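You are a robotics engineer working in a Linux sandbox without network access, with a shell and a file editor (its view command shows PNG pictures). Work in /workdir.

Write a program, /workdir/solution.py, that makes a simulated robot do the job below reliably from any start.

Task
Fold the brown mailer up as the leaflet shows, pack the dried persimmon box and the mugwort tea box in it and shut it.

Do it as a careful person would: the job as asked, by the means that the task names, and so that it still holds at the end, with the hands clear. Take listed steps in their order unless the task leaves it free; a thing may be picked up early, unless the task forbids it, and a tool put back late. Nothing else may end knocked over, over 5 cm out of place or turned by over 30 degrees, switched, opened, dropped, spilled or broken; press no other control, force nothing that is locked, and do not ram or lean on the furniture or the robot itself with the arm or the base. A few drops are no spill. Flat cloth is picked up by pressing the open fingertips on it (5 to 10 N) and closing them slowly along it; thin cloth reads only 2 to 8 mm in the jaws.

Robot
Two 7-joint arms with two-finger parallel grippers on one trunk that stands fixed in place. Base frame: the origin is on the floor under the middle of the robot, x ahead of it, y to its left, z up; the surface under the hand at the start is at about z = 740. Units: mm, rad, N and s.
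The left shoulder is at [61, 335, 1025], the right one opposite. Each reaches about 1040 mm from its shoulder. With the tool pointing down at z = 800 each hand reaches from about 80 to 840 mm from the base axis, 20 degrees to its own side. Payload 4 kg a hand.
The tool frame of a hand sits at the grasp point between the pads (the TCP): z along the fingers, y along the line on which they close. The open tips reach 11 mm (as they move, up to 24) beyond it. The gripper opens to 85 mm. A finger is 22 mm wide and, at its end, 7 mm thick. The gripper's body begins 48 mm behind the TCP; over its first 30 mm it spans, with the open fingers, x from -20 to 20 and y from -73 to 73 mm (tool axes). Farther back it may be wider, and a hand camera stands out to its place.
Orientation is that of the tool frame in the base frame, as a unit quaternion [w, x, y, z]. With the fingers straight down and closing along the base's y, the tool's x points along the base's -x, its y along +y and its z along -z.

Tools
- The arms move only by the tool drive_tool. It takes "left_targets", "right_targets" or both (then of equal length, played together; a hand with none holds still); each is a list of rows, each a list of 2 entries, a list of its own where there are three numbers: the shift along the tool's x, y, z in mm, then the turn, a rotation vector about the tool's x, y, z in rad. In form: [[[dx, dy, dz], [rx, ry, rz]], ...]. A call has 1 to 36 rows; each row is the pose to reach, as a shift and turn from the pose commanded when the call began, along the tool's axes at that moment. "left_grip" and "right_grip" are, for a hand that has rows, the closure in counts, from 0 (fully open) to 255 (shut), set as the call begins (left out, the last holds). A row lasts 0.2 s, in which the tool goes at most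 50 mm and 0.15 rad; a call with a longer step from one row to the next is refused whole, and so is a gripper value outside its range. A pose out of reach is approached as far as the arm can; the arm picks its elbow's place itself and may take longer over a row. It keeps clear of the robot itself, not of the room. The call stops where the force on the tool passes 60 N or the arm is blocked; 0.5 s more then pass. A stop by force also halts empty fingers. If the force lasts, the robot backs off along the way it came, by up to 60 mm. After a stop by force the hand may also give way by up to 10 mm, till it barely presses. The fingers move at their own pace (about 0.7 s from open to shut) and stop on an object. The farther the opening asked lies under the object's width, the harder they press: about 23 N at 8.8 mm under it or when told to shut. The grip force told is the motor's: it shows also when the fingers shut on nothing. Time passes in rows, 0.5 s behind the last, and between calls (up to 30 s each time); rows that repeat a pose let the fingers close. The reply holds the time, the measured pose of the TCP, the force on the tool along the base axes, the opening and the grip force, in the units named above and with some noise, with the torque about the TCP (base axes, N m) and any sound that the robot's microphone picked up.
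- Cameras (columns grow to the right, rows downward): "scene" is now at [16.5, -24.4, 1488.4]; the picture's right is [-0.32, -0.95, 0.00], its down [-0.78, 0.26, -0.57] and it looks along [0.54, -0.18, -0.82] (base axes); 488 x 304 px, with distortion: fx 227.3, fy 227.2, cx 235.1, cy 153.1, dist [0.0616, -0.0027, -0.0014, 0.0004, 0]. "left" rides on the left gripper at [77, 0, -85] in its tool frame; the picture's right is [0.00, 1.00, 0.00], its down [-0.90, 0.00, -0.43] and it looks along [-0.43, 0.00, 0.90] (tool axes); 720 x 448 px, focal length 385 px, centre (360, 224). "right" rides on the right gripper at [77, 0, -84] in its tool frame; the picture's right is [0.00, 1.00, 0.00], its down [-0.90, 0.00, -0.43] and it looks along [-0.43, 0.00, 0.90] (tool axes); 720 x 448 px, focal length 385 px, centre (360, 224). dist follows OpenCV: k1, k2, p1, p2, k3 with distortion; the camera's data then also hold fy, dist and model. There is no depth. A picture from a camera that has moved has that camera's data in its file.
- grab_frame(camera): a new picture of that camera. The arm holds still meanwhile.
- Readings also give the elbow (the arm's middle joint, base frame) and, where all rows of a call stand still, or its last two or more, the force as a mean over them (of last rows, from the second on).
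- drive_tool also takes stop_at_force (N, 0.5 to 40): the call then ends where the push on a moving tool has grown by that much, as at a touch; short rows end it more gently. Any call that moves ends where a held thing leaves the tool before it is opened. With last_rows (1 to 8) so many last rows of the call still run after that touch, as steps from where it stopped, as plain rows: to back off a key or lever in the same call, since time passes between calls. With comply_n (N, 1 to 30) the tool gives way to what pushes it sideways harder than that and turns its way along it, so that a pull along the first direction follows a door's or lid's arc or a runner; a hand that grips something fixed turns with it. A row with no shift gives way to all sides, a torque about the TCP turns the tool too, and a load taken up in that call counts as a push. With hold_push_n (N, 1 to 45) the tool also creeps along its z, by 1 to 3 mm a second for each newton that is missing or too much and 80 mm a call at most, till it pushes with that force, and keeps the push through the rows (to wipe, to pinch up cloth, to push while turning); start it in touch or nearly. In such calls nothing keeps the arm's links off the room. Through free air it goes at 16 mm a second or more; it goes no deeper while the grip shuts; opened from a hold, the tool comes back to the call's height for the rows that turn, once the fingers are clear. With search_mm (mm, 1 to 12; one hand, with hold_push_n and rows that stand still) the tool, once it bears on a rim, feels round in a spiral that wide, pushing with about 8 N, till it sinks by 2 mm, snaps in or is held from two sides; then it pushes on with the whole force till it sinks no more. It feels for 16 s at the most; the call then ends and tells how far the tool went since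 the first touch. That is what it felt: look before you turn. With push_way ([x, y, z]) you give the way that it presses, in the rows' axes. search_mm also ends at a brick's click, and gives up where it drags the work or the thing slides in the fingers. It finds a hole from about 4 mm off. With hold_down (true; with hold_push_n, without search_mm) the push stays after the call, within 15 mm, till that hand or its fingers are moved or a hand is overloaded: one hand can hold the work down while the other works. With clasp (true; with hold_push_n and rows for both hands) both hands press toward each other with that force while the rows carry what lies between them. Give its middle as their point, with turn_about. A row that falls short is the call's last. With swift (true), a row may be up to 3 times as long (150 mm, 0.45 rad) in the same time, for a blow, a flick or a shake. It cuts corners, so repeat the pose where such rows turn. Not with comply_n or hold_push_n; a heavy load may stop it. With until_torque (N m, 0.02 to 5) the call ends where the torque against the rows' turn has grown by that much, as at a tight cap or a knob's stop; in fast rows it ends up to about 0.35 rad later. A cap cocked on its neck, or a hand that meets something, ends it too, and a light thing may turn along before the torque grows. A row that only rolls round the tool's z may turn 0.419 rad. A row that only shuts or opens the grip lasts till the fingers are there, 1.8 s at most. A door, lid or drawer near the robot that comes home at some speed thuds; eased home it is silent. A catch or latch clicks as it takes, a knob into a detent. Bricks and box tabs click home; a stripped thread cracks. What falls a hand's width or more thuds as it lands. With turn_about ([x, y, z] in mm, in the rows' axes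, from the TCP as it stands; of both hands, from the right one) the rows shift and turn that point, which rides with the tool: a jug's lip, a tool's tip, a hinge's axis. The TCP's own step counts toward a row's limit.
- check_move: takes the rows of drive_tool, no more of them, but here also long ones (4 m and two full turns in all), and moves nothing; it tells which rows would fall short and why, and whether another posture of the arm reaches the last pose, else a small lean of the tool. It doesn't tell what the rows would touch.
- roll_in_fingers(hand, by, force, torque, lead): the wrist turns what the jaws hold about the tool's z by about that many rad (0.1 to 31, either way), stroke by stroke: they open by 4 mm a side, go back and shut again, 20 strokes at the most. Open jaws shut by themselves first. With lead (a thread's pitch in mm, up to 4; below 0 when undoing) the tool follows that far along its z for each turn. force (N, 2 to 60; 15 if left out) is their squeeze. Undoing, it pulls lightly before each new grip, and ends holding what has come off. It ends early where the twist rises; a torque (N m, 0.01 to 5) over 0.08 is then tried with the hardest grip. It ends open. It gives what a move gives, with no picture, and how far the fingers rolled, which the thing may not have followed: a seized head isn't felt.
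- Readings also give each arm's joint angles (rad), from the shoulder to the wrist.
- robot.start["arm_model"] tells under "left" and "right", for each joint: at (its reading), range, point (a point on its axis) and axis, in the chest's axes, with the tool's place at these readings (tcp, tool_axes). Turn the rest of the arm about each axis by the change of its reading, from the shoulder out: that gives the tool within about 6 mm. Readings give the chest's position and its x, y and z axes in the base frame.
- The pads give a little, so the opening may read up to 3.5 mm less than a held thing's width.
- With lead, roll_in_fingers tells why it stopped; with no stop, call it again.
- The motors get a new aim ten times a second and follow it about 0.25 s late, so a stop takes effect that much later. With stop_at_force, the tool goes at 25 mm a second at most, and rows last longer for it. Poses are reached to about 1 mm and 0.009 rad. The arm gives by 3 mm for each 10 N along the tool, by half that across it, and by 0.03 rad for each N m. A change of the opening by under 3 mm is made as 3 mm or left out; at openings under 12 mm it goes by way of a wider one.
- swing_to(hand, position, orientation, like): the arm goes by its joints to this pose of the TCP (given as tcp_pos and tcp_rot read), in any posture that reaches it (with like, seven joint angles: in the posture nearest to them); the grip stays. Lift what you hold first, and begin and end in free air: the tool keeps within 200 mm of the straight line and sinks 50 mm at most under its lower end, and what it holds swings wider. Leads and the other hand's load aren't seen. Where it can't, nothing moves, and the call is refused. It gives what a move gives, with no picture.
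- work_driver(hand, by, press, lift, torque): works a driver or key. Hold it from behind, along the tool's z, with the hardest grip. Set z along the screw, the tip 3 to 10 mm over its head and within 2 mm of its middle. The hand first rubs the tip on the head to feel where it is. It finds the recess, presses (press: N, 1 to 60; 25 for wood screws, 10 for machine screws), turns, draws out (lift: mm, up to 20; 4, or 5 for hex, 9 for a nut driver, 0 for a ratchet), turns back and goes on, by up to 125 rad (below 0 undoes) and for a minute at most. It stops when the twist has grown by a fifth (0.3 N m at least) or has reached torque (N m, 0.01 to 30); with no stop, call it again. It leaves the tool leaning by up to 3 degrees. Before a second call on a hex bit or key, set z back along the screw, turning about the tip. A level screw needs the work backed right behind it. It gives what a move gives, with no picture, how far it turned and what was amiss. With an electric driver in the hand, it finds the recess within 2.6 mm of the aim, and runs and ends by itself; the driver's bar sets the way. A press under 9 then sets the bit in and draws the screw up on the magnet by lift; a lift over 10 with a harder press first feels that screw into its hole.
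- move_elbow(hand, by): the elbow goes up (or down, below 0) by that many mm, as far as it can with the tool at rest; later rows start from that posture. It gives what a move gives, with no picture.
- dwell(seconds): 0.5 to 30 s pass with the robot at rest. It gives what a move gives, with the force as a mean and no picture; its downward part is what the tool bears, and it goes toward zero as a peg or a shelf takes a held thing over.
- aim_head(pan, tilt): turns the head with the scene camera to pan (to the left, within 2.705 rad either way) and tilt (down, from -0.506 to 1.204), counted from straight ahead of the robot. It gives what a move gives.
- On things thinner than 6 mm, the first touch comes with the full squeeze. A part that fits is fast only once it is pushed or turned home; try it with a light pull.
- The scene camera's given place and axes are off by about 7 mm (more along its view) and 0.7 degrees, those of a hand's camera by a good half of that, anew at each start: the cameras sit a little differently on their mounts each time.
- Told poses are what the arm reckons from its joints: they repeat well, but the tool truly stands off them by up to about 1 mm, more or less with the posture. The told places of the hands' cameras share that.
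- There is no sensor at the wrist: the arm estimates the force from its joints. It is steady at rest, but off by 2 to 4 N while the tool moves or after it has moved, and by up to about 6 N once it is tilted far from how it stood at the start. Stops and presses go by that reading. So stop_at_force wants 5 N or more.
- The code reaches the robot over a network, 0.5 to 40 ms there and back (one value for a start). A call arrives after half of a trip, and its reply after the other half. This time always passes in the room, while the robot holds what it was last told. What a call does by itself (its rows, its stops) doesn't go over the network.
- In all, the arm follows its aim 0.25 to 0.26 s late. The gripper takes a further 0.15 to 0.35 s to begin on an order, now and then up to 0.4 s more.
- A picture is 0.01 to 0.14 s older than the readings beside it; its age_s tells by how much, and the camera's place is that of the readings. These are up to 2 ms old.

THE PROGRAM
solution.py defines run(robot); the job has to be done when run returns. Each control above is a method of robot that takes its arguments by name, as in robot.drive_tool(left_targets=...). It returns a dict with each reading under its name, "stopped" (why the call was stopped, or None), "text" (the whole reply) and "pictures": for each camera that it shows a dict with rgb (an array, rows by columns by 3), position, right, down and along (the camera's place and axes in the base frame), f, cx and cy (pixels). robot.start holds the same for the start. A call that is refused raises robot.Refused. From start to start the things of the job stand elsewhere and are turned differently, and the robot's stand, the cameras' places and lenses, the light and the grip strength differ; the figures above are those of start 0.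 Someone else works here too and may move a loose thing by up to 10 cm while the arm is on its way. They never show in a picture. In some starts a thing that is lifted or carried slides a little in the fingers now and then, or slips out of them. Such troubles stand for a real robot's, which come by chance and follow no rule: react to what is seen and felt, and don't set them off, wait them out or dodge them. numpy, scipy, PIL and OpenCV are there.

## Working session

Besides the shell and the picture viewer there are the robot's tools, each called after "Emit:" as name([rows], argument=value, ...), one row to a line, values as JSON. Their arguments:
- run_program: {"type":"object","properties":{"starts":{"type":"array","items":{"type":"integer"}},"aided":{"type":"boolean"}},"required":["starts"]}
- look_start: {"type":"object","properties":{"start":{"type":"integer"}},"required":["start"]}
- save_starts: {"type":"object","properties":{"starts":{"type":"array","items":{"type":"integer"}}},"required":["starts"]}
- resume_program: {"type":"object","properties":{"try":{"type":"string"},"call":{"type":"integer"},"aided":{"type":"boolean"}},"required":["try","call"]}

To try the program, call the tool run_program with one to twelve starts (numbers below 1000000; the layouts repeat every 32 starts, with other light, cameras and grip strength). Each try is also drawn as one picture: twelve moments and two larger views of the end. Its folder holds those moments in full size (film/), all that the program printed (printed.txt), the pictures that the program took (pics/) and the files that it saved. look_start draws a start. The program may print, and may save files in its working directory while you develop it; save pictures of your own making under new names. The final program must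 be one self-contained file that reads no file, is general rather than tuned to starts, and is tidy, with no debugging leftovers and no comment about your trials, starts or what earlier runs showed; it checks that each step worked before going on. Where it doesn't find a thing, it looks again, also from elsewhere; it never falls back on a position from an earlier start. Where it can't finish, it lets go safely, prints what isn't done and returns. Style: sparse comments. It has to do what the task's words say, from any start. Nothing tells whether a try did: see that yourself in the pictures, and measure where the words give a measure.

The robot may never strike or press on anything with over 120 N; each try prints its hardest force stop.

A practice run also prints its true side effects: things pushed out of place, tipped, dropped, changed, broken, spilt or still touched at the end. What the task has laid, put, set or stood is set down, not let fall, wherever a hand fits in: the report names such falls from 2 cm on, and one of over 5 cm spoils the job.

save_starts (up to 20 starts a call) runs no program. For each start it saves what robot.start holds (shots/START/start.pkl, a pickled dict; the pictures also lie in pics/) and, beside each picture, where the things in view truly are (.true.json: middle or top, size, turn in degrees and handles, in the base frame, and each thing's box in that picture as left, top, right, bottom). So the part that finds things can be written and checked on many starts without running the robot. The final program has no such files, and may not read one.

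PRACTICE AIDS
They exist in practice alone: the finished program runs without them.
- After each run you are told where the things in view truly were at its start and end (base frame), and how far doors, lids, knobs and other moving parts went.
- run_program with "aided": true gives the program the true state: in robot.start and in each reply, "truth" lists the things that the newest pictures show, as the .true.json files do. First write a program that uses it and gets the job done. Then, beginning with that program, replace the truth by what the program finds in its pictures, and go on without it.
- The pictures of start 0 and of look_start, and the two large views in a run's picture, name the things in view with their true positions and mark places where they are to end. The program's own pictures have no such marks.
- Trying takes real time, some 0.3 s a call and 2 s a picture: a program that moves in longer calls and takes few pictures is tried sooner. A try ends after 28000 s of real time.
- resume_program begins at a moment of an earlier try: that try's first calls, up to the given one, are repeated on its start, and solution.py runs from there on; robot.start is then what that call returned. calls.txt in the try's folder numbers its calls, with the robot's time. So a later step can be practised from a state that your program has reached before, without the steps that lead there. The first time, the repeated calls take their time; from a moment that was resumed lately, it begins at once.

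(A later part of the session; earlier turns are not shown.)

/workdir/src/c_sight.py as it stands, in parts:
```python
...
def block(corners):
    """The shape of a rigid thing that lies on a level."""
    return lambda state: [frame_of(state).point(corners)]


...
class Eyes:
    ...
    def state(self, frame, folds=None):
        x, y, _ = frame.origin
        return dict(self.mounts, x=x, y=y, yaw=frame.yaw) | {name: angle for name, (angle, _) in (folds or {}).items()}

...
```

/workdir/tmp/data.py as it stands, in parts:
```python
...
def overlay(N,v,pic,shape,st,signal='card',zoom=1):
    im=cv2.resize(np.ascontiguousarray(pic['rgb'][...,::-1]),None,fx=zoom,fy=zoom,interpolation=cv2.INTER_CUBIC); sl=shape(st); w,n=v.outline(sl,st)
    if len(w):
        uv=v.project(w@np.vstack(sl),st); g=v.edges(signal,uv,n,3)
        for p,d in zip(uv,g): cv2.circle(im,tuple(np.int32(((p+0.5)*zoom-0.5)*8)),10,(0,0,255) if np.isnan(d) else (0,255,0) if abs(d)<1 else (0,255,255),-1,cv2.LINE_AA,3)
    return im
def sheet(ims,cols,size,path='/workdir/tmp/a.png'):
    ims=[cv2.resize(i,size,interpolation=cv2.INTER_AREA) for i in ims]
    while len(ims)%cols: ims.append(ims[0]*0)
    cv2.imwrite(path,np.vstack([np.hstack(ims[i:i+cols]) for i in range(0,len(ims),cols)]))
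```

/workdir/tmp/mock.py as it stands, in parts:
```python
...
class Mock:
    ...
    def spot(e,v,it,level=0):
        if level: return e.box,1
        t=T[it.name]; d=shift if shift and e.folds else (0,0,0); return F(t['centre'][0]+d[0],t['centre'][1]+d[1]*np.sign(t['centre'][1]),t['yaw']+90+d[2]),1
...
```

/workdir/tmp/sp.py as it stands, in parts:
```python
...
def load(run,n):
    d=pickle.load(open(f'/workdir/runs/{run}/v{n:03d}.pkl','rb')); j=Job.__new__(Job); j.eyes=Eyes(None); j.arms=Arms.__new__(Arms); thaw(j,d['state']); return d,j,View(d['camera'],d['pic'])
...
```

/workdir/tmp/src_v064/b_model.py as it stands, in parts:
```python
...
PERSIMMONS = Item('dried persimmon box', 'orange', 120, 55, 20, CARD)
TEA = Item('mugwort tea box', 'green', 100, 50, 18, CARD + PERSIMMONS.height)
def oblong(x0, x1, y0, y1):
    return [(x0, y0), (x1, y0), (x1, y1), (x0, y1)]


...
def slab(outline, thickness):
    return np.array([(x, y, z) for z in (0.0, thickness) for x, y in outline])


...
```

```bash
cd /workdir; cat src/c_sight.py; cat src/b_model.py
```

```text
# ---------------------------------------------------------------- sight

TRUST = 0.2
SURE, WHOLE = 0.5, 0.8
CAMERA_SPREAD = (1, 1, 1, 2.5, 2.5, 8, 0.3, 0.3, 0.3)


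def mailer(state):
    """The corners of each panel in the base frame."""
    frame = frame_of(state)
    return [frame.point(SLABS[name] @ R.T + t) for name, (R, t) in placements(state).items()]


def block(corners):
    """The shape of a rigid thing that lies on a level."""
    return lambda state: [frame_of(state).point(corners)]


def frame_of(state):
    return Frame(state['x'], state['y'], state['yaw'])


def sample(image, uv):
    shape, uv = uv.shape[:-1], uv.reshape(-1, uv.shape[-2], 2).astype(np.float32)
    return cv2.remap(image, uv, None, cv2.INTER_LINEAR, borderValue=np.nan).reshape(shape)


class View:
    """A picture. Its signals are 1 on the stuff that they are named after, 0 on the table and NaN where too dark."""

    def __init__(self, camera, picture):
        self.camera, self.position = camera, vec(*picture['position'])
        self.axes = np.array([picture[name] for name in ('right', 'down', 'along')], float)
        self.focal, self.centre = vec(picture['f'], picture.get('fy', picture['f'])), vec(picture['cx'], picture['cy']) - 0.5
        rgb = np.float32(picture['rgb'])
        if 'dist' in picture:
            lens = np.column_stack([np.eye(3, 2) * self.focal, [*self.centre, 1]])
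            rgb = cv2.undistort(rgb, lens, vec(*picture['dist']))
        self.size = rgb.shape[:2]
        red, green, blue = np.log(cv2.GaussianBlur(rgb, (0, 0), 0.7) + 6).transpose(2, 0, 1)
        x, y, _ = self.ground({}).transpose(2, 0, 1)
        near = (abs(x - 680) < 250) & (abs(y) < 550) & (green > np.log(60))
        if near.sum() < 500:
            raise Failed('a camera does not see the table')
        table = near & (abs(red - blue - np.percentile((red - blue)[near], 12)) < 0.1)
        red, green, blue = (colour - np.median(colour[table]) for colour in (red, green, blue))
        warm = red - blue - np.median((red - blue)[table])
        rosy = red - green - np.median((red - green)[table])
        dark = (green < -1.4) & (warm < 0.35)
        signals = dict(card=warm / 0.42, orange=(rosy + 0.2 * red - 0.22) / 0.3, green=np.minimum(-rosy, warm - rosy - 0.1) / 0.2)
        self.signal = {name: np.float32(np.where(dark, np.nan, np.clip(value, 0, 1))) for name, value in signals.items()}

    def mounted(self, state):
        """The camera's place and axes, corrected by what the state knows of its mount."""
        offset = vec(*(state.get((self.camera, i), 0.0) for i in range(9)))
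        return self.position + offset[:3] + offset[3:6] @ self.axes, turn(*offset[6:]) @ self.axes

    def project(self, points, state):
        position, axes = self.mounted(state)
        p = (points - position) @ axes.T
        return p[..., :2] / np.maximum(p[..., 2:], 10) * self.focal + self.centre

    def ground(self, state, z=0.0):
        """Where each pixel's ray meets the level plane z mm above the table."""
        position, axes = self.mounted(state)
        uv = np.dstack(np.meshgrid(np.arange(self.size[1]), np.arange(self.size[0])))
        rays = ((uv - self.centre) / self.focal) @ axes[:2] + axes[2]
        return position + rays * (TABLE_Z + z - position[2]) / np.minimum(rays[..., 2:], -1e-3)

    def cover(self, slabs, state):
        mask = np.zeros(self.size, np.float32)
        for slab in slabs:
            cv2.fillConvexPoly(mask, cv2.convexHull(np.int32(self.project(slab, state) * 8)), 1, shift=3)
        return mask

    def outline(self, slabs, state):
        """Points on the silhouette, as weights of the slabs' corners, with their outward normals in the picture."""
        corners = np.vstack(slabs)
        uv, unit_weights = self.project(corners, state), np.eye(len(corners))
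        depth = (corners - self.position) @ self.axes[2]
        weights, normals, first = [], [], 0
        for slab in slabs:
            hull = first + cv2.convexHull(np.float32(uv[first:first + len(slab)]), returnPoints=False)[:, 0]
            first += len(slab)
            for a, b in zip(hull, np.roll(hull, -1)):
                length = np.linalg.norm(corners[b] - corners[a])
                if length > 8 and min(depth[a], depth[b]) > 30:
                    t = np.linspace(4, length - 4, int(length / 5))[:, None] / length
                    weights += list((1 - t) * unit_weights[a] + t * unit_weights[b])
                    normals += [unit((uv[b] - uv[a])[::-1] * (1, -1))] * len(t)
        weights, normals = np.array(weights), np.array(normals)
        beyond = self.project(weights @ corners, state)[:, None] + normals[:, None] * vec(2, 4)[:, None]
        free = sample(self.cover(slabs, state), beyond).max(1) < 0.5
        return weights[free], normals[free]

    def edges(self, signal, uv, normals, reach):
        """For each point, how far along its normal the signal's nearest falling edge lies; NaN if there is none."""
        steps = np.arange(-reach, reach + 1.0)
        values = sample(self.signal[signal], uv[:, None] + normals[:, None] * steps[:, None]) - 0.5
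        inside, outside = values[:, :-1], values[:, 1:]
        falls = (inside >= 0) & (outside < 0)
        places = np.where(falls, steps[:-1] + inside / np.where(falls, inside - outside, 1), np.inf)
        nearest = places[np.arange(len(uv)), abs(places).argmin(1)]
        return np.where(np.isfinite(nearest), nearest, np.nan)


def fit(views, shape, signal, start, spread, reaches=(16, 12, 8, 5, 4, 3, 3)):
    """Moves the entries named in spread till the silhouette lies on the pictures' edges.

    Returns the new state and the mm of silhouette that were confirmed."""
    state, names = {**dict.fromkeys(spread, 0.0), **start}, list(spread)
    sigma, offset = vec(*spread.values()), np.zeros(len(spread))
    for reach in reaches:
        slabs = shape(state)
        nudged = [{**state, name: state[name] + 0.01} for name in names]
        nudged = [(s, np.vstack(shape(s))) for s in nudged]
        slopes, gaps = [np.zeros((0, len(names)))], [np.zeros(0)]
        for view in views:
            weights, normals = view.outline(slabs, state)
            if len(weights):
                uv = view.project(weights @ np.vstack(slabs), state)
                gaps.append(view.edges(signal, uv, normals, reach))
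                slopes.append(np.column_stack([((view.project(weights @ c, s) - uv) * normals).sum(1) / 0.01 for s, c in nudged]))
        gaps, slopes = np.concatenate(gaps), np.vstack(slopes) * sigma
        gaps, slopes, step = gaps[np.isfinite(gaps)], slopes[np.isfinite(gaps)], np.zeros(len(names))
        for _ in range(6):
            trust = slopes.T * TRUST / (1 + ((gaps - slopes @ step) / (0.25 * reach)) ** 2)
            step = np.linalg.solve(trust @ slopes + np.eye(len(names)), trust @ gaps - offset)
        offset += step
        state.update({name: state[name] + change for name, change in zip(names, step * sigma)})
    return state, 5 * np.sum(abs(gaps - slopes @ step) < 0.43 * reach)


def search(view, shape, signal, state, span, turns):
    """Tries the shape at every place within span mm and turns degrees of the state and returns the best."""
    slabs, frame = shape(state), frame_of(state)
    weights, normals = view.outline(slabs, state)
    skip = len(weights) // 120 + 1
    points = frame.local(weights[::skip] @ np.vstack(slabs))
    outward = 9 * normals[::skip] @ view.axes[:2] @ frame.R
    outward[:, 2] *= points[:, 2] > 10
    shifts = np.array([(x, y, 0) for x in np.arange(-span[0], span[0] + 1, 7) for y in np.arange(-span[1], span[1] + 1, 7)])
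    best = (-1.0, state)
    for yaw in state['yaw'] + np.arange(-turns, turns + 1, 3):
        turned = Frame(state['x'], state['y'], yaw)
        inside, outside = (sample(view.signal[signal], view.project(turned.point(points + way * outward) + shifts[:, None], state))
                           for way in (-1, 1))
        scores = np.nan_to_num(inside - outside).mean(1)
        x, y, _ = turned.origin + shifts[scores.argmax()]
        if scores.max() > best[0]:
            best = scores.max(), dict(state, x=x, y=y, yaw=yaw)
    return best[1], best[0]


class Eyes:
    """Keeps what is known of the mailer, the table's edge and the hand cameras' mounts."""

    def __init__(self, robot):
        self.robot = robot
        self.mounts, self.folds, self.angles = {}, {}, {}
        self.box, self.edge = Frame(580, 0, 0), None

    def view(self, camera):
        return View(camera, self.robot.grab_frame(camera=camera)['pictures'][camera])

    def state(self, frame, folds=None):
        x, y, _ = frame.origin
        return dict(self.mounts, x=x, y=y, yaw=frame.yaw) | {name: angle for name, (angle, _) in (folds or {}).items()}

    def scan(self):
        """Finds the mailer roughly with the head's camera."""
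        for pan in (None, 0.0, 0.4, -0.4):
            if pan is not None:
                self.robot.aim_head(pan=pan, tilt=0.95)
            with suppress(Failed):
                state, score = search(self.view('scene'), mailer, 'card', self.state(self.box, self.folds), (140, 280), 60)
                if score > 0.28:
                    self.box = frame_of(state)
                    return
        raise Failed('the mailer is nowhere to be seen')

    def calibrate(self, views):
        """Fits the flat blank to pictures of both hands, which also tells how their cameras sit and where the table ends."""
        start, _ = search(views[-1], mailer, 'card', self.state(self.box), (112, 112), 24)
        start = {name: start[name] for name in ('x', 'y', 'yaw')}
        spread = {(camera, i): sigma for camera in HAND.values() for i, sigma in enumerate(CAMERA_SPREAD)}
        state, _ = fit(views, mailer, 'card', start, dict(spread, x=20, y=20, yaw=5), (24, 16, 12, 8, 5, 4, 3, 3))
        if sum(fit([view], mailer, 'card', state, {'x': 0.1}, (3,))[1] > 250 for view in views) < len(views) - 1:
            raise Failed('the pictures of the blank disagree')
        self.mounts, self.box = {name: state[name] for name in spread}, frame_of(state)
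        rim = block(slab(oblong(-300, RIM_WIDTH, -500, 500), 0))
        guesses = [search(view, rim, 'card', self.state(Frame(440, 0, 0)), (105, 0), 12) for view in views]
        state, seen = fit(views, rim, 'card', max(guesses, key=lambda guess: guess[1])[0], dict(x=20, yaw=5))
        if seen < 300:
            raise Failed("the table's edge is not to be seen")
        self.edge = frame_of(state)

    def locate(self, view, folds):
        start = self.state(self.box, folds)
        spread = dict(x=4, y=4, yaw=1.5) | {name: sigma for name, (_, sigma) in folds.items()}
        state, seen = fit([view], mailer, 'card', start, spread)
        elsewhere, score = search(view, mailer, 'card', start, (112, 112), 24)
        if score > search(view, mailer, 'card', state, (0, 0), 0)[1] + 0.15:
            state, seen = fit([view], mailer, 'card', elsewhere, spread)
        return state, seen

    def evidence(self, view):
        """For each pixel, from 1 where it shows card to -1 where it shows the table; 0 off the table, which is brown too."""
        on_table = self.edge.local(view.ground(self.mounts))[..., 0] > RIM_WIDTH + 3
        return np.nan_to_num(2 * view.signal['card'] - 1) * on_table

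    def support(self, view, state):
        return np.sum(view.cover(mailer(state), state) * self.evidence(view))

    def gauge(self, view, name, angles):
        """The angle of a fold that explains the picture best."""
        state = self.state(self.box, self.folds)
        return max(angles, key=lambda angle: self.support(view, state | {name: angle}))

    def shortfall(self, view, state, expected, shares):
        """The fold, if any, that the picture shows to have gone only a share of its expected way."""
        evidence = self.evidence(view)
        shown, worst = view.cover(mailer(state), state), (120, {})
        for name, (angle, _) in expected.items():
            old = self.folds.get(name, (0, 0))[0]
            for share in shares if abs(angle - old) > 25 else ():
                short = old + share * (angle - old)
                change = (view.cover(mailer(state | {name: short}), state) - shown) * (evidence != 0)
                support = np.sum(change * evidence)
                if support > max(worst[0], 0.3 * np.sum(abs(change))):
                    worst = support, {name: (short, 10)}
        return worst[1]

    def track(self, view, expected, shares):
        """Updates the mailer's place. Tells whether the expected folds are there, or None if it is not in the picture."""
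        state, seen = self.locate(view, self.folds | expected)
        if expected:
            short, unchanged = self.shortfall(view, state, expected, shares), self.locate(view, self.folds)
            if short or seen < 200 or self.support(view, unchanged[0]) > self.support(view, state) + 1000:
                partly = self.locate(view, self.folds | expected | short)
                state, seen = max(unchanged, partly, key=lambda located: self.support(view, located[0]))
                expected = None
        if seen < 200:
            return None
        self.box, self.angles = frame_of(state), state
        self.folds.update(expected or {})
        return expected is not None

    def spot(self, view, item, level=0.0):
        """Where a small box lies flat at that level, if it is seen, and what share of its outline bears this out."""
        ground = view.ground(self.mounts, level + item.height)
        x, y, _ = self.edge.local(ground).transpose(2, 0, 1)
        mask = np.uint8((view.signal[item.colour] > 0.5) & (abs(x - 260) < 245) & (abs(y) < 680))
        count, labels = cv2.connectedComponents(cv2.dilate(mask, np.ones((7, 7))))
        rects = [cv2.minAreaRect(np.float32(ground[(labels == i) & (mask > 0)][:, :2])) for i in range(1, count)]
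        rects = [(a * b, centre, angle + 90 * (a > b)) for centre, (a, b), angle in rects
                 if min(a, b) > 15 and item.width / 2 < max(a, b) < 1.5 * item.length]
        if not rects:
            return None, 0.0
        _, centre, yaw = max(rects)
        outline = oblong(-item.width / 2, item.width / 2, -item.length / 2, item.length / 2)
        state, seen = fit([view], block(slab(outline, item.height) + (0, 0, level)), item.colour,
                          self.state(Frame(*centre, yaw)), dict(x=15, y=15, yaw=15), (30, 16, 10, 7, 7))
        return frame_of(state), seen / (2 * item.length + 2 * item.width)

# ---------------------------------------------------------------- the blank

CARD = 2.6
MID = CARD / 2
FLOOR_X, FLOOR_Y, EAR_Y, WING_Y = 59.0, 98.3, 95.0, 87.0
LID_X, TUCK_X, TOP_Y, INNER_Y, EDGE_Y = 122.4, 237.0, 161.3, 168.2, 228.8
RIM_WIDTH = 12.0

Item = namedtuple('Item', 'name colour length width height level')
PERSIMMONS = Item('dried persimmon box', 'orange', 120, 55, 20, CARD)
TEA = Item('mugwort tea box', 'green', 100, 50, 18, CARD + PERSIMMONS.height)


def oblong(x0, x1, y0, y1):
    return [(x0, y0), (x1, y0), (x1, y1), (x0, y1)]


def panels():
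    """Name: parent, a point on its crease, the crease's axis and its outline, all as the blank lies flat."""
    out = {
        'floor': (None, None, None, oblong(-FLOOR_X, FLOOR_X, -FLOOR_Y, FLOOR_Y)),
        'front': ('floor', (-FLOOR_X, 0), (0, 1, 0), oblong(-121.5, -FLOOR_X, -EAR_Y, EAR_Y)),
        'back': ('floor', (FLOOR_X, 0), (0, -1, 0), oblong(FLOOR_X, LID_X, -EAR_Y, EAR_Y)),
        'lid': ('back', (LID_X, 0), (0, -1, 0), oblong(LID_X, TUCK_X, -WING_Y, WING_Y)),
        'tuck': ('lid', (TUCK_X, 0), (0, -1, 0), [(TUCK_X, -82.5), (272, -82.5), (287, -76), (293, -61),
                                                  (293, 61), (287, 76), (272, 82.5), (TUCK_X, 82.5)]),
    }
    ear = [(61.5, EAR_Y), (119.6, EAR_Y), (117.6, 125), (103.7, 149.5), (66, 149.5), (61.5, 145)]
    wing = [(124.4, WING_Y), (229, WING_Y), (211.4, 140.5), (173, 140.5), (152.4, 127.4), (137.4, 114.5), (127.3, 100)]
    for s in HAND:
        for name, parent, y, outline in (
                ('front ear', 'front', EAR_Y, [(-x, y) for x, y in ear[::-1]]),
                ('back ear', 'back', EAR_Y, ear),
                ('wing', 'lid', WING_Y, wing),
                ('outer', 'floor', FLOOR_Y, oblong(-60.2, 60.2, FLOOR_Y, TOP_Y)),
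                ('top', ('outer', s), TOP_Y, oblong(-56, 56, TOP_Y, INNER_Y)),
                ('inner', ('top', s), INNER_Y, [(-56, INNER_Y), (56, INNER_Y), (53, EDGE_Y), (-53, EDGE_Y)]),
                ('front tab', ('inner', s), EDGE_Y, oblong(-42, -20, EDGE_Y, EDGE_Y + CARD)),
                ('back tab', ('inner', s), EDGE_Y, oblong(20, 42, EDGE_Y, EDGE_Y + CARD))):
            out[name, s] = (parent, (0, s * y), (s, 0, 0), [(a, s * b) for a, b in outline][::s])
    return out


def slab(outline, thickness):
    return np.array([(x, y, z) for z in (0.0, thickness) for x, y in outline])


PANELS = panels()
SLABS = {name: slab(panel[3], CARD) for name, panel in PANELS.items()}


def placements(angles):
    """For each panel, the rotation and shift that take it from the flat blank to where these fold angles put it."""
    out = {'floor': (np.eye(3), np.zeros(3))}
    for name, (parent, point, axis, _) in list(PANELS.items())[1:]:
        R0, t0 = out[parent]
        R, p = turn(*(vec(*axis) * angles.get(name, 0.0))), vec(*point, MID)
        out[name] = R0 @ R, R0 @ (p - R @ p) + t0
    return out


def carried(name, angles, p, R=np.eye(3)):
    """A point and an attitude that ride on a panel."""
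    Rp, t = placements(angles)[name]
    return Rp @ vec(*p) + t, Rp @ R
```

```bash
cd /workdir; cat src/a_core.py; cat tmp/sp.py; cat tmp/sp4.py; cat tmp/data.py; cat dev/hooks.py; cat mk.sh
```

```text
"""Folds a roll-end mailer from its flat blank, packs two small boxes in it and shuts it."""
import re
from collections import namedtuple
from contextlib import suppress
from functools import partial

import cv2
import numpy as np
from scipy.spatial.transform import Rotation

LEFT, RIGHT = 1, -1
HAND = {LEFT: 'left', RIGHT: 'right'}
TABLE_Z = 740.0
SHOULDER, REACH = np.array([61.0, 335.0]), 710.0
MOST_ROWS = 36


class Failed(Exception):
    pass


# ---------------------------------------------------------------- geometry

def vec(*a):
    return np.array(a, float)


def unit(v):
    return np.asarray(v, float) / np.linalg.norm(v)


def sin(deg):
    return np.sin(np.radians(deg))


def cos(deg):
    return np.cos(np.radians(deg))


def turn(x=0.0, y=0.0, z=0.0):
    """Rotation matrix of a rotation vector given in degrees."""
    return cv2.Rodrigues(np.radians(vec(x, y, z)))[0]


def rotvec(R):
    return Rotation.from_matrix(R).as_rotvec()


DOWN = np.diag([-1.0, 1.0, -1.0])


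def attitude(side, roll=0.0, tilt=0.0, lean=0.0):
    """Tool down with its camera toward the robot, rolled, then pointed inward by tilt and ahead by lean."""
    return turn(x=-side * tilt) @ turn(y=-lean) @ turn(z=side * roll) @ DOWN


def attitude_angles(side, R):
    """Inverse of attitude, with the roll in the range that the wrist can pass through."""
    x, y, z = Rotation.from_matrix(R @ DOWN).as_euler('XYZ', degrees=True)
    return vec((side * z + 50) % 360 - 50, -side * x, -y)


def tip_reach(opening):
    """How far the fingertips stand beyond the TCP."""
    return np.sqrt(57.5 ** 2 - (opening / 2 - 5.7) ** 2) - 33


def counts(opening):
    return int(np.clip(round(255 * (1 - opening / 85.2)), 0, 255))


class Frame:
    """A place on the table: x toward the lid, y to the left, z up from the table top."""

    def __init__(self, x, y, yaw):
        self.origin, self.yaw, self.R = vec(x, y, TABLE_Z), yaw, turn(z=yaw)

    def point(self, p):
        return self.origin + np.asarray(p, float) @ self.R.T

    def local(self, p):
        return (np.asarray(p, float) - self.origin) @ self.R

    def pose(self, p, R, tool_point=(0, 0, 0)):
        """The TCP pose that brings a point of the tool to p."""
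        return self.point(p - R @ np.asarray(tool_point, float)), self.R @ R

    def tip(self, p, R, opening=0.0):
        return self.pose(vec(*p), R, (0, 0, tip_reach(opening)))

    def low_tip(self, p, R):
        """Like tip for shut fingers, but the height is that of their lowest corner."""
        return self.tip(vec(*p) + [0, 0, 11 * abs(R[2, 0]) + 7.5 * abs(R[2, 1])], R)


# ---------------------------------------------------------------- motion

class Arms:
    """Drives both hands through absolute poses and keeps track of what was commanded."""

    def __init__(self, robot):
        self.robot, self.reply, self.clicks = robot, robot.start, 0
        self.error = {side: np.zeros(3) for side in HAND}
        self.goal = {side: self.pose(side) for side in HAND}

    def call(self, control, **arguments):
        try:
            self.reply = control(**arguments)
        except self.robot.Refused as refusal:
            raise Failed(f'a move was refused ({refusal})') from refusal
        self.clicks += self.reply['text'].count('click')

    def read(self, side, name):
        return np.array(self.reply[f'{HAND[side]}_{name}'], float)

    def pose(self, side):
        w, x, y, z = self.read(side, 'tcp_rot')
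        return self.read(side, 'tcp_pos') + self.error[side], Rotation.from_quat([x, y, z, w]).as_matrix()

    def correct(self, side, error):
        """Takes into account by how much the tool truly stands off its readings."""
        self.goal[side] = self.shifted(side, error - self.error[side])
        self.error[side] = error

    def lag(self, side):
        """How far something holds the hand off its commanded place."""
        return self.pose(side)[0] - self.goal[side][0]

    @staticmethod
    def between(side, a, b):
        (p0, R0), (p1, R1) = a, b
        change = rotvec(R0.T @ R1)
        if np.linalg.norm(change) < 0.7:
            return (lambda t: (p0 + t * (p1 - p0), R0 @ Rotation.from_rotvec(t * change).as_matrix()),
                    np.linalg.norm(change))
        a0, a1 = attitude_angles(side, R0), attitude_angles(side, R1)
        at = lambda t: (p0 + t * (p1 - p0), attitude(side, *(a0 + t * (a1 - a0))))
        steps = [np.linalg.norm(rotvec(at(t)[1].T @ at(t + 0.1)[1])) for t in np.arange(10) / 10]
        return at, 10 * max(steps)

    def rows(self, ways, step):
        ways = {side: [self.goal[side], *way] for side, way in ways.items()}
        rows = {side: [] for side in ways}
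        for i in range(1, max(map(len, ways.values()))):
            legs = {s: (w[min(i - 1, len(w) - 1)], w[min(i, len(w) - 1)]) for s, w in ways.items()}
            paths = {s: self.between(s, *leg) for s, leg in legs.items()}
            n = max(max(np.linalg.norm(b[0] - a[0]) / step, paths[s][1] / 0.14) for s, (a, b) in legs.items())
            n = max(1, int(np.ceil(n - 1e-6)))
            for side, (at, _) in paths.items():
                rows[side] += [at(k / n) for k in range(1, n + 1)]
        return rows

    def move(self, ways, step=45.0, opening=None, rest=0, touch=None, carrying=False):
        """Plays a list of poses for each hand, at most step mm a row; tells whether a touch of that force ended it."""
        rows = {side: r + r[-1:] * rest for side, r in self.rows(ways, step).items()}
        aims = {side: rows.get(side, [self.goal[side]]) for side in HAND}
        call = {f'{HAND[side]}_grip': counts(mm) for side, mm in (opening or {}).items()}
        if touch:
            call['stop_at_force'] = touch
        for side in rows:
            p0, R0 = self.goal[side]
            call[f'{HAND[side]}_targets'] = [[((p - p0) @ R0).tolist(), rotvec(R0.T @ R).tolist()]
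                                             for p, R in rows[side][:MOST_ROWS]]
        self.call(self.robot.drive_tool, **call)
        stopped, text = self.reply['stopped'], self.reply['text']
        short = 'out of reach' in text or 'short by' in text
        for side in HAND:
            self.goal[side] = self.pose(side) if stopped or (short and side in rows) else aims[side][:MOST_ROWS][-1]
        if stopped and 'left the tool' in stopped and not carrying:
            # Card that springs out from between the jaws ends a call too.
            done = int(re.search(r'row (\d+)', stopped)[1]) - 1
            return self.move({side: way[min(done, len(way) - 1):] for side, way in aims.items()}, step, touch=touch)
        if short or (stopped and not touch):
            raise Failed(f'a move was stopped ({stopped})' if stopped else 'a pose is out of reach')
        if not stopped and max(map(len, rows.values())) > MOST_ROWS:
            return self.move({side: way[MOST_ROWS:] for side, way in rows.items()}, step, touch=touch, carrying=carrying)
        return bool(stopped)

    def swing(self, side, pose):
        """Goes to a pose by the joints, into the posture with the elbow up that the job is done in."""
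        x, y, z, w = Rotation.from_matrix(pose[1]).as_quat()
        self.call(self.robot.swing_to, hand=HAND[side], position=(pose[0] - self.error[side]).tolist(),
                  orientation=[w, x, y, z], like=[0.0, 0.6, 0.0, 1.2, 0.0, 1.3, -1.5])
        self.goal[side] = self.pose(side) if self.reply['stopped'] else pose

    def wrist_flipped(self, side):
        return self.read(side, 'joint angles')[5] < 0

    def raise_elbow(self, side):
        self.call(self.robot.move_elbow, hand=HAND[side], by=100)

    def go(self, side, *way, opening=None, **options):
        return self.move({side: way}, opening=None if opening is None else {side: opening}, **options)

    def grip(self, side, opening):
        self.go(side, self.goal[side], opening=opening)

    def grips(self, side, least, most):
        return least < self.read(side, 'opening') < most

    def shifted(self, side, by):
        p, R = self.goal[side]
        return p + by, R

    def backed(self, side, mm):
        p, R = self.goal[side]
        return p - mm * R[:, 2], R

    def wait(self, seconds):
        self.call(self.robot.dwell, seconds=seconds)

    def wait_till(self, done, seconds=12):
        """Card gives way slowly, so a push is kept up till it has worked."""
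        for _ in range(seconds // 2):
            if done():
                break
            self.wait(2)
        return done()

import sys; sys.path.insert(0,'/workdir/tmp')
from data import *
N=load_ns(); globals().update({k:v for k,v in N.items() if not k.startswith('__')})
def load(run,n):
    d=pickle.load(open(f'/workdir/runs/{run}/v{n:03d}.pkl','rb')); j=Job.__new__(Job); j.eyes=Eyes(None); j.arms=Arms.__new__(Arms); thaw(j,d['state']); return d,j,View(d['camera'],d['pic'])
if __name__=='__main__':
    ims=[]
    for run,n in(('054_start4',207),('054_start25',213)):
        d,j,v=load(run,n); im=np.ascontiguousarray(d['pic']['rgb'][...,::-1]); ims+=[im,cv2.cvtColor(np.uint8(np.nan_to_num(v.signal['orange'])*255),cv2.COLOR_GRAY2BGR)]
    sheet(ims,2,(720,448))
from sp import *
import sys
real=N['fit']; got=[]
def fit(*a,**k):
    r=real(*a,**k); got.append(r[1]); return r
N['fit']=fit
for run in sys.argv[1:]:
    prev=''; out=[]
    for l in open(f'/workdir/runs/{run}/log.txt'):
        if re.match(r'\d+ \w+:',l) and 'tNone' not in l: prev=l.split()[1]
        if '>> spot' in l and prev.startswith('approach:1021') | prev.startswith('approach:1019') | prev.startswith('approach:102'):
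            n=int(l.split()[0]); it=PERSIMMONS if 'dried' in l else TEA
            try: d,j,v=load(run,n)
            except Exception: continue
            got.clear(); p,s=j.eyes.spot(v,it)
            if got: out.append(f"{it.name[0]}{prev[-2:]}:{got[-1]/(2*(it.length+it.width)):.2f}"+('T' if 'tilt 0' not in l else ''))
    print(run,' '.join(out))
import pickle,glob,json,re,numpy as np,cv2
def load_ns(parts='abcm'):
    ns={'__name__':'sol'}
    src=''.join(open(f).read() for f in sorted(glob.glob('/workdir/src/[a-z]_*.py')) if f.split('/')[-1][0] in parts)+open('/workdir/dev/hooks.py').read()
    exec(compile(src,'all.py','exec'),ns); open('/tmp/all.py','w').write(src); return ns
def true_angles(truth):
    t=truth.get('things',truth) if isinstance(truth,dict) else truth; out={}
    for x in t:
        if 'now' not in x: continue
        n=x['name'].replace('brown mailer ',''); s=1 if n.startswith('left') else -1 if n.startswith('right') else 0
        k={'front wall':'front','back wall':'back','lid':'lid','tuck flap':'tuck','front ear':'front ear','back ear':'back ear','outer wall':'outer','wall top':'top','inner wall':'inner','lid wing':'wing'}[n.split(' ',1)[1] if s else n]
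        out[(k,s) if s else k]=x['now']
    return out
def looks(run):
    log=[l for l in open(f'/workdir/runs/{run}/log.txt')]; out=[]; step=''
    for l in log:
        n,f=l.split()[:2]; f=f.split(':')[0]
        if f not in('look','press','let_go','bear','unhand','run','finish'): step=f
        if ' tNone' in l:
            try: d=pickle.load(open(f'/workdir/runs/{run}/v{int(n):03d}.pkl','rb'))
            except Exception: continue
            d['n']=int(n); d['step']=step; d['true']=true_angles(d['truth']); out.append(d)
    return out
def short(a): return ' '.join((k[:2] if isinstance(k,str) else 'LR'[k[1]<0]+''.join(w[0] for w in k[0].split()))+'=%.0f'%v for k,v in a.items() if abs(v)>0.7)
def overlay(N,v,pic,shape,st,signal='card',zoom=1):
    im=cv2.resize(np.ascontiguousarray(pic['rgb'][...,::-1]),None,fx=zoom,fy=zoom,interpolation=cv2.INTER_CUBIC); sl=shape(st); w,n=v.outline(sl,st)
    if len(w):
        uv=v.project(w@np.vstack(sl),st); g=v.edges(signal,uv,n,3)
        for p,d in zip(uv,g): cv2.circle(im,tuple(np.int32(((p+0.5)*zoom-0.5)*8)),10,(0,0,255) if np.isnan(d) else (0,255,0) if abs(d)<1 else (0,255,255),-1,cv2.LINE_AA,3)
    return im
def sheet(ims,cols,size,path='/workdir/tmp/a.png'):
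    ims=[cv2.resize(i,size,interpolation=cv2.INTER_AREA) for i in ims]
    while len(ims)%cols: ims.append(ims[0]*0)
    cv2.imwrite(path,np.vstack([np.hstack(ims[i:i+cols]) for i in range(0,len(ims),cols)]))

# ---- dev hooks
import json
def things(o):
    t=o['truth']
    if isinstance(t,dict): t=t.get('things',t)
    return {x['name'].replace('brown mailer ',''):x for x in t}
def ang(o):
    if 'truth' not in o: return ''
    T=things(o); m=T.get('brown mailer')
    return ' '.join(f"{''.join(w[0] for w in n.split())}={t['now']:.{DEC}f}" for n,t in sorted(T.items()) if 'now' in t and abs(t['now'])>0.9)+(f" M{m['centre']} {m['yaw']+90} {m['tilt']}".replace('.0','') if m else '')
def true_frame(o):
    T=things(o); m=T['brown mailer']; A=[(0,0)]; B=[m['centre'][:2]]
    flat=lambda *n:all(k in T and abs(T[k]['now'])<3 for k in n)
    for n,p in(('front wall',(-59,0)),('back wall',(59,0)),('left outer wall',(0,98.3)),('right outer wall',(0,-98.3))):
        if n in T: A.append(p); B.append(T[n]['pivot'][:2])
    for n,s in(('left',1),('right',-1)):
        if flat(n+' outer wall',n+' wall top'):
            A.append((0,161.3*s)); B.append(T[n+' wall top']['pivot'][:2])
            if n+' inner wall' in T: A.append((0,168.2*s)); B.append(T[n+' inner wall']['pivot'][:2])
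    A=np.array(A,float); B=np.array(B,float)
    if len(A)<3: return Frame(m['centre'][0],m['centre'][1],m['yaw']+90)
    a=(A-A.mean(0))@[1,1j]; c=(B-B.mean(0))@[1,1j]; z=(c*a.conj()).sum(); z/=abs(z)
    t=B.mean(0)@[1,1j]-z*(A.mean(0)@[1,1j]); return Frame(t.real,t.imag,np.degrees(np.angle(z)))
class Logged:
    def __init__(s,r): s.r=r; s.start=r.start; s.Refused=r.Refused; s.job=None; s.f=open('log.txt','w'); s.n=BASE; s.last=r.start
    def say(s,t): s.f.write(f'{s.n} >> {t}\n'); s.f.flush()
    def __getattr__(s,name):
        fn=getattr(s.r,name)
        def call(**k):
            import sys
            try: o=fn(**k)
            except s.Refused as e: s.n+=1; s.say(f'REFUSED {name} {e}'); raise
            s.n+=1; s.last=o
            if name=='grab_frame':
                j=s.job; pickle.dump(dict(pic=o['pictures'][k['camera']],truth=o.get('truth'),camera=k['camera'],state=freeze(j)),open(f'v{s.n:03d}.pkl','wb'))
            fr=sys._getframe(1)
            while fr and (fr.f_code.co_name in('call','move','go','grip','wait','wait_till','stand_by','<lambda>','swing','view','<listcomp>')): fr=fr.f_back
            t=f"{s.n} {fr.f_code.co_name[:12]}:{fr.f_lineno} t{o.get('time')}"
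            for sd,h in HAND.items():
                if h+'_tcp_pos' not in o or (name=='drive_tool' and h+'_targets' not in k) or name in('grab_frame','check_move') or k.get('hand',h)!=h: continue
                w,x,y,z=o[h+'_tcp_rot']; R=Rotation.from_quat([x,y,z,w]).as_matrix(); p=np.array(o[h+'_tcp_pos'])+R[:,2]*tip_reach(max(0,min(85,o[h+'_opening'])))
                p=s.job.box.local(p+s.job.arms.error[sd])
                t+=f" {h[0].upper()}{p.round(1).tolist()} F{np.round(o[h+'_ft_force']).astype(int).tolist()} o{o[h+'_opening']:.0f}/{o[h+'_grip_force']:.0f}".replace(', ',' ')
            note=' / '.join(l for l in o.get('text','').split('\n') if l and not l.startswith(('time','left_','right_','chest','head')) and 'joints allow' not in l)
            s.f.write(t+' '+ang(o)+' '+note[:260]+' ## '+str(o.get('left_joint angles'))+str(o.get('right_joint angles'))+'\n'); s.f.flush()
            return o
        return call

import pickle,base64,zlib
BASE=0; STATE=None; DEC=0; STATES=[]
def freeze(j):
    f=lambda F:F and (*map(float,F.origin[:2]),float(F.yaw)); e=j.eyes
    return dict(goal=f(j.goal),places={i.name:f(p) for i,p in j.places.items()},held=j.held and (j.held[0],j.held[1].__name__,*j.held[2:]),bearing=j.bearing,
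                box=f(e.box),edge=f(e.edge),mounts=dict(e.mounts),folds=dict(e.folds),error=dict(j.arms.error),aim=dict(j.arms.goal),clicks=j.arms.clicks)
def thaw(j,d):
    f=lambda t:t and Frame(*t); e=j.eyes
    j.goal=f(d['goal']); j.places={i:f(d['places'][i.name]) for i in(PERSIMMONS,TEA) if i.name in d['places']}; h=d['held']; j.held=h and Hold(h[0],getattr(j,h[1]),*h[2:]); j.bearing=d['bearing']
    e.box=f(d['box']); e.edge=f(d['edge']); e.mounts=dict(d['mounts']); e.folds=dict(d['folds']); j.arms.error=d['error']; j.arms.goal=d['aim']; j.arms.clicks=d.get('clicks',0 if d.get('step',0)<9 else 2 if d['step']<12 else 4)
def brief(a): return ' '.join((k[:2] if isinstance(k,str) else 'LR'[k[1]<0]+''.join(w[0] for w in k[0].split()))+'=%.0f'%v for k,v in a.items() if k in PANELS)
def watched(robot):
    global BASE,STATE
    if STATES: BASE,_,STATE=min(STATES,key=lambda s:sum(np.linalg.norm(s[2]['aim'][d][0]-s[2]['error'][d]-robot.start[h+'_tcp_pos']) for d,h in HAND.items())+0.2*abs(s[1]-robot.start['time']))
    robot=Logged(robot); init,steps,track,spot,clear=Job.__init__,Job.steps,Eyes.track,Eyes.spot,Job.clear
    def new_init(j,r):
        init(j,r); robot.job=j
        if STATE: thaw(j,STATE)
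    def new_steps(j):
        for i,(what,action,done) in enumerate(steps(j)):
            def act(i=i,what=what,action=action):
                robot.say(f'STEP {i} {what}'); pickle.dump(dict(freeze(j),step=i),open(f's{robot.n:03d}.pkl','wb'))
                try: action()
                except Failed as e: robot.say(f'FAILED {e}'); print(robot.n,what,'FAILED',e); raise
            def check(what=what,done=done):
                try: r=done()
                except Failed as e: robot.say(f'CHECK FAILED {e}'); print(robot.n,what,'CHECK FAILED',e); raise
                if not r: robot.say('NOT DONE'); print(robot.n,what,'NOT DONE')
                return r
            if not STATE or i>=STATE['step']: yield what,act,check
    def new_track(e,view,expected,*a):
        r=track(e,view,expected,*a); t=''
        if robot.last.get('truth') and 'brown mailer' in things(robot.last):
            F=true_frame(robot.last); t=str(np.round([*F.local(e.box.origin)[:2],e.box.yaw-F.yaw],1).tolist())
        robot.say(f'track {r} err{t} '+brief({k:v for k,v in e.angles.items() if k in expected})); return r
    def new_spot(e,view,item,*a):
        p,sure=spot(e,view,item,*a); t=''
        if p and robot.last.get('truth') and item.name in things(robot.last):
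            T=things(robot.last)[item.name]; t=f"true {T['centre']} {T['yaw']} tilt {T['tilt']}"
        robot.say(f"spot {item.name[:7]} {p and np.round([*p.origin[:2],p.yaw],1).tolist()} {sure:.2f} {t}"); return p,sure
    gauge=Eyes.gauge
    def new_gauge(e,*a):
        r=gauge(e,*a); robot.say(f'gauge {r}'); return r
    Eyes.gauge=new_gauge
    Job.__init__,Job.steps,Eyes.track,Eyes.spot=new_init,new_steps,new_track,new_spot
    return robot
plain_run=run
def run(robot): plain_run(watched(robot))
#!/bin/bash
# mk.sh [TRY CALL]... [< extra.py] : dev build
cd /workdir; cat src/[a-z]_*.py dev/hooks.py > solution.py
python3 - "$@" >> solution.py <<'P'
import sys,base64,zlib,glob,re
a=sys.argv[1:]
for t,c in zip(a[::2],a[1::2]):
    f=glob.glob(f'runs/{t}/s{int(c):03d}.pkl')[0]
    tm=[float(m[1]) for l in open(f'runs/{t}/log.txt') if (m:=re.match(rf'{int(c)} \S+ t([\d.]+)',l))]
    print("STATES.append((%d,%r,pickle.loads(zlib.decompress(base64.b64decode(%r)))))"%(int(c),tm[0] if tm else 0,base64.b64encode(zlib.compress(open(f,'rb').read()))))
P
[ -t 0 ] || cat >> solution.py
```

```bash
cd /workdir/tmp; cat > sp5.py <<'E'
from sp import *
ims=[]
for run,n,it in(('068_start90',275,TEA),('068_start98',299,TEA),('068_start98',313,TEA),('068_start93',234,PERSIMMONS),('068_start95',260,PERSIMMONS),('068_start95',234,PERSIMMONS)):
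    d,j,v=load(run,n)
    p,s=j.eyes.spot(v,it,it.level)
    ol=oblong(-it.width/2,it.width/2,-it.length/2,it.length/2)
    ims.append(overlay(N,v,d['pic'],block(slab(ol,it.height)+(0,0,it.level)),j.eyes.state(p),it.colour))
    ims.append(cv2.cvtColor(np.uint8(np.nan_to_num(v.signal[it.colour],nan=0.25)*255),cv2.COLOR_GRAY2BGR))
    print(run,n,s)
sheet(ims,4,(480,300))
E
python3 sp5.py; cd ..; grep -h '>> spot' runs/068_start*/log.txt | awk '$0 ~ /75[3-9]\.0\]|77[0-9]\.0\]|78[0-9]\.0\]|79[0-9]\.0\]/'
```

```text
068_start90 275 0.7833333333333333
068_start98 299 0.7666666666666667
068_start98 313 1.0166666666666666
068_start93 234 0.7
068_start95 260 0.6285714285714286
068_start95 234 0.44285714285714284
230 >> spot dried p [570.6, -42.0, 2.0] 1.07 true [571.0, -42.0, 753.0] -88.0 tilt 0
266 >> spot mugwort [569.0, -158.6, 92.4] 0.00 true [569.0, -194.0, 780.0] -87.0 tilt 42
316 >> spot mugwort [574.2, -59.8, 3.5] 0.90 true [575.0, -62.0, 772.0] -87.0 tilt 0
227 >> spot dried p [511.2, 56.1, 92.9] 0.20 true [508.0, 82.0, 789.0] -87.0 tilt 43
277 >> spot dried p [521.6, -37.5, 2.9] 1.07 true [521.0, -36.0, 753.0] -87.0 tilt 0
319 >> spot mugwort [522.7, -54.0, 3.1] 0.88 true [522.0, -55.0, 772.0] -88.0 tilt 0
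225 >> spot dried p [511.7, 42.0, -5.1] 0.43 true [506.0, 47.0, 787.0] -86.0 tilt 37
251 >> spot dried p [505.8, 24.0, 3.8] 1.01 true [507.0, 25.0, 753.0] -86.0 tilt 0
299 >> spot mugwort [509.7, -134.0, 10.3] 0.45 true [517.0, -146.0, 780.0] -86.0 tilt 41
303 >> spot mugwort [512.2, -136.9, 6.6] 0.73 true [517.0, -147.0, 779.0] -86.0 tilt 41
342 >> spot mugwort [517.6, -13.6, 3.3] 0.93 true [519.0, -15.0, 772.0] -87.0 tilt 0
237 >> spot dried p [518.3, 43.8, 2.6] 1.09 true [518.0, 45.0, 753.0] -87.0 tilt 0
274 >> spot mugwort [527.8, -39.2, 2.7] 0.55 true [528.0, -33.0, 799.0] -87.0 tilt 35
300 >> spot mugwort [527.5, -6.9, 2.4] 0.97 true [528.0, -7.0, 772.0] -87.0 tilt 0
233 >> spot dried p [569.3, -7.4, 2.9] 1.09 true [570.0, -7.0, 753.0] -87.0 tilt 0
275 >> spot mugwort [571.8, -26.5, 3.1] 0.78 true [573.0, -29.0, 772.0] -88.0 tilt 0
289 >> spot mugwort [572.2, -26.5, 2.4] 0.90 true [572.0, -29.0, 772.0] -88.0 tilt 0
230 >> spot dried p [567.8, 3.9, 3.4] 1.06 true [568.0, 5.0, 753.0] -86.0 tilt 0
266 >> spot mugwort [559.2, -57.9, 0.8] 0.55 true [562.0, -58.0, 794.0] -86.0 tilt 27
292 >> spot mugwort [559.0, -48.8, 3.5] 0.97 true [560.0, -49.0, 772.0] -87.0 tilt 0
226 >> spot dried p [505.7, 109.8, 92.5] 0.19 true [502.0, 136.0, 786.0] -88.0 tilt 39
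276 >> spot dried p [516.9, 11.0, 2.0] 1.06 true [517.0, 13.0, 753.0] -88.0 tilt 0
234 >> spot dried p [507.7, 3.6, 4.5] 0.70 true [507.0, 6.0, 753.0] -86.0 tilt 0
260 >> spot dried p [508.0, 1.7, 4.5] 0.70 true [507.0, 6.0, 753.0] -86.0 tilt 0
286 >> spot dried p [507.8, 1.5, 4.4] 0.70 true [507.0, 5.0, 753.0] -86.0 tilt 0
224 >> spot dried p [512.6, 44.3, -7.5] 0.41 true [508.0, 49.0, 787.0] -89.0 tilt 37
250 >> spot dried p [506.6, 26.8, 1.0] 1.01 true [507.0, 27.0, 753.0] -89.0 tilt 0
283 >> spot mugwort [510.5, -45.7, -1.9] 0.53 true [512.0, -47.0, 793.0] -89.0 tilt 27
309 >> spot mugwort [511.6, -37.6, 0.3] 0.88 true [511.0, -40.0, 770.0] -89.0 tilt 22
234 >> spot dried p [515.0, 52.1, -4.6] 0.44 true [508.0, 44.0, 787.0] -86.0 tilt 37
260 >> spot dried p [507.7, 20.9, 4.9] 0.63 true [509.0, 21.0, 753.0] -86.0 tilt 0
286 >> spot dried p [508.3, 20.4, 4.9] 0.67 true [509.0, 20.0, 753.0] -86.0 tilt 0
226 >> spot dried p [512.9, 99.2, 93.3] 0.19 true [508.0, 124.0, 785.0] -87.0 tilt 38
276 >> spot dried p [523.2, -3.0, 2.5] 1.09 true [522.0, -2.0, 753.0] -87.0 tilt 0
312 >> spot mugwort [518.9, -23.4, 3.1] 1.07 true [517.0, -23.0, 772.0] -87.0 tilt 0
239 >> spot dried p [512.8, -0.1, 2.8] 1.09 true [513.0, 1.0, 753.0] -87.0 tilt 0
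299 >> spot mugwort [512.9, -19.3, 2.5] 0.77 true [512.0, -22.0, 772.0] -88.0 tilt 0
313 >> spot mugwort [512.5, -19.9, 1.4] 1.02 true [512.0, -21.0, 772.0] -88.0 tilt 0
```

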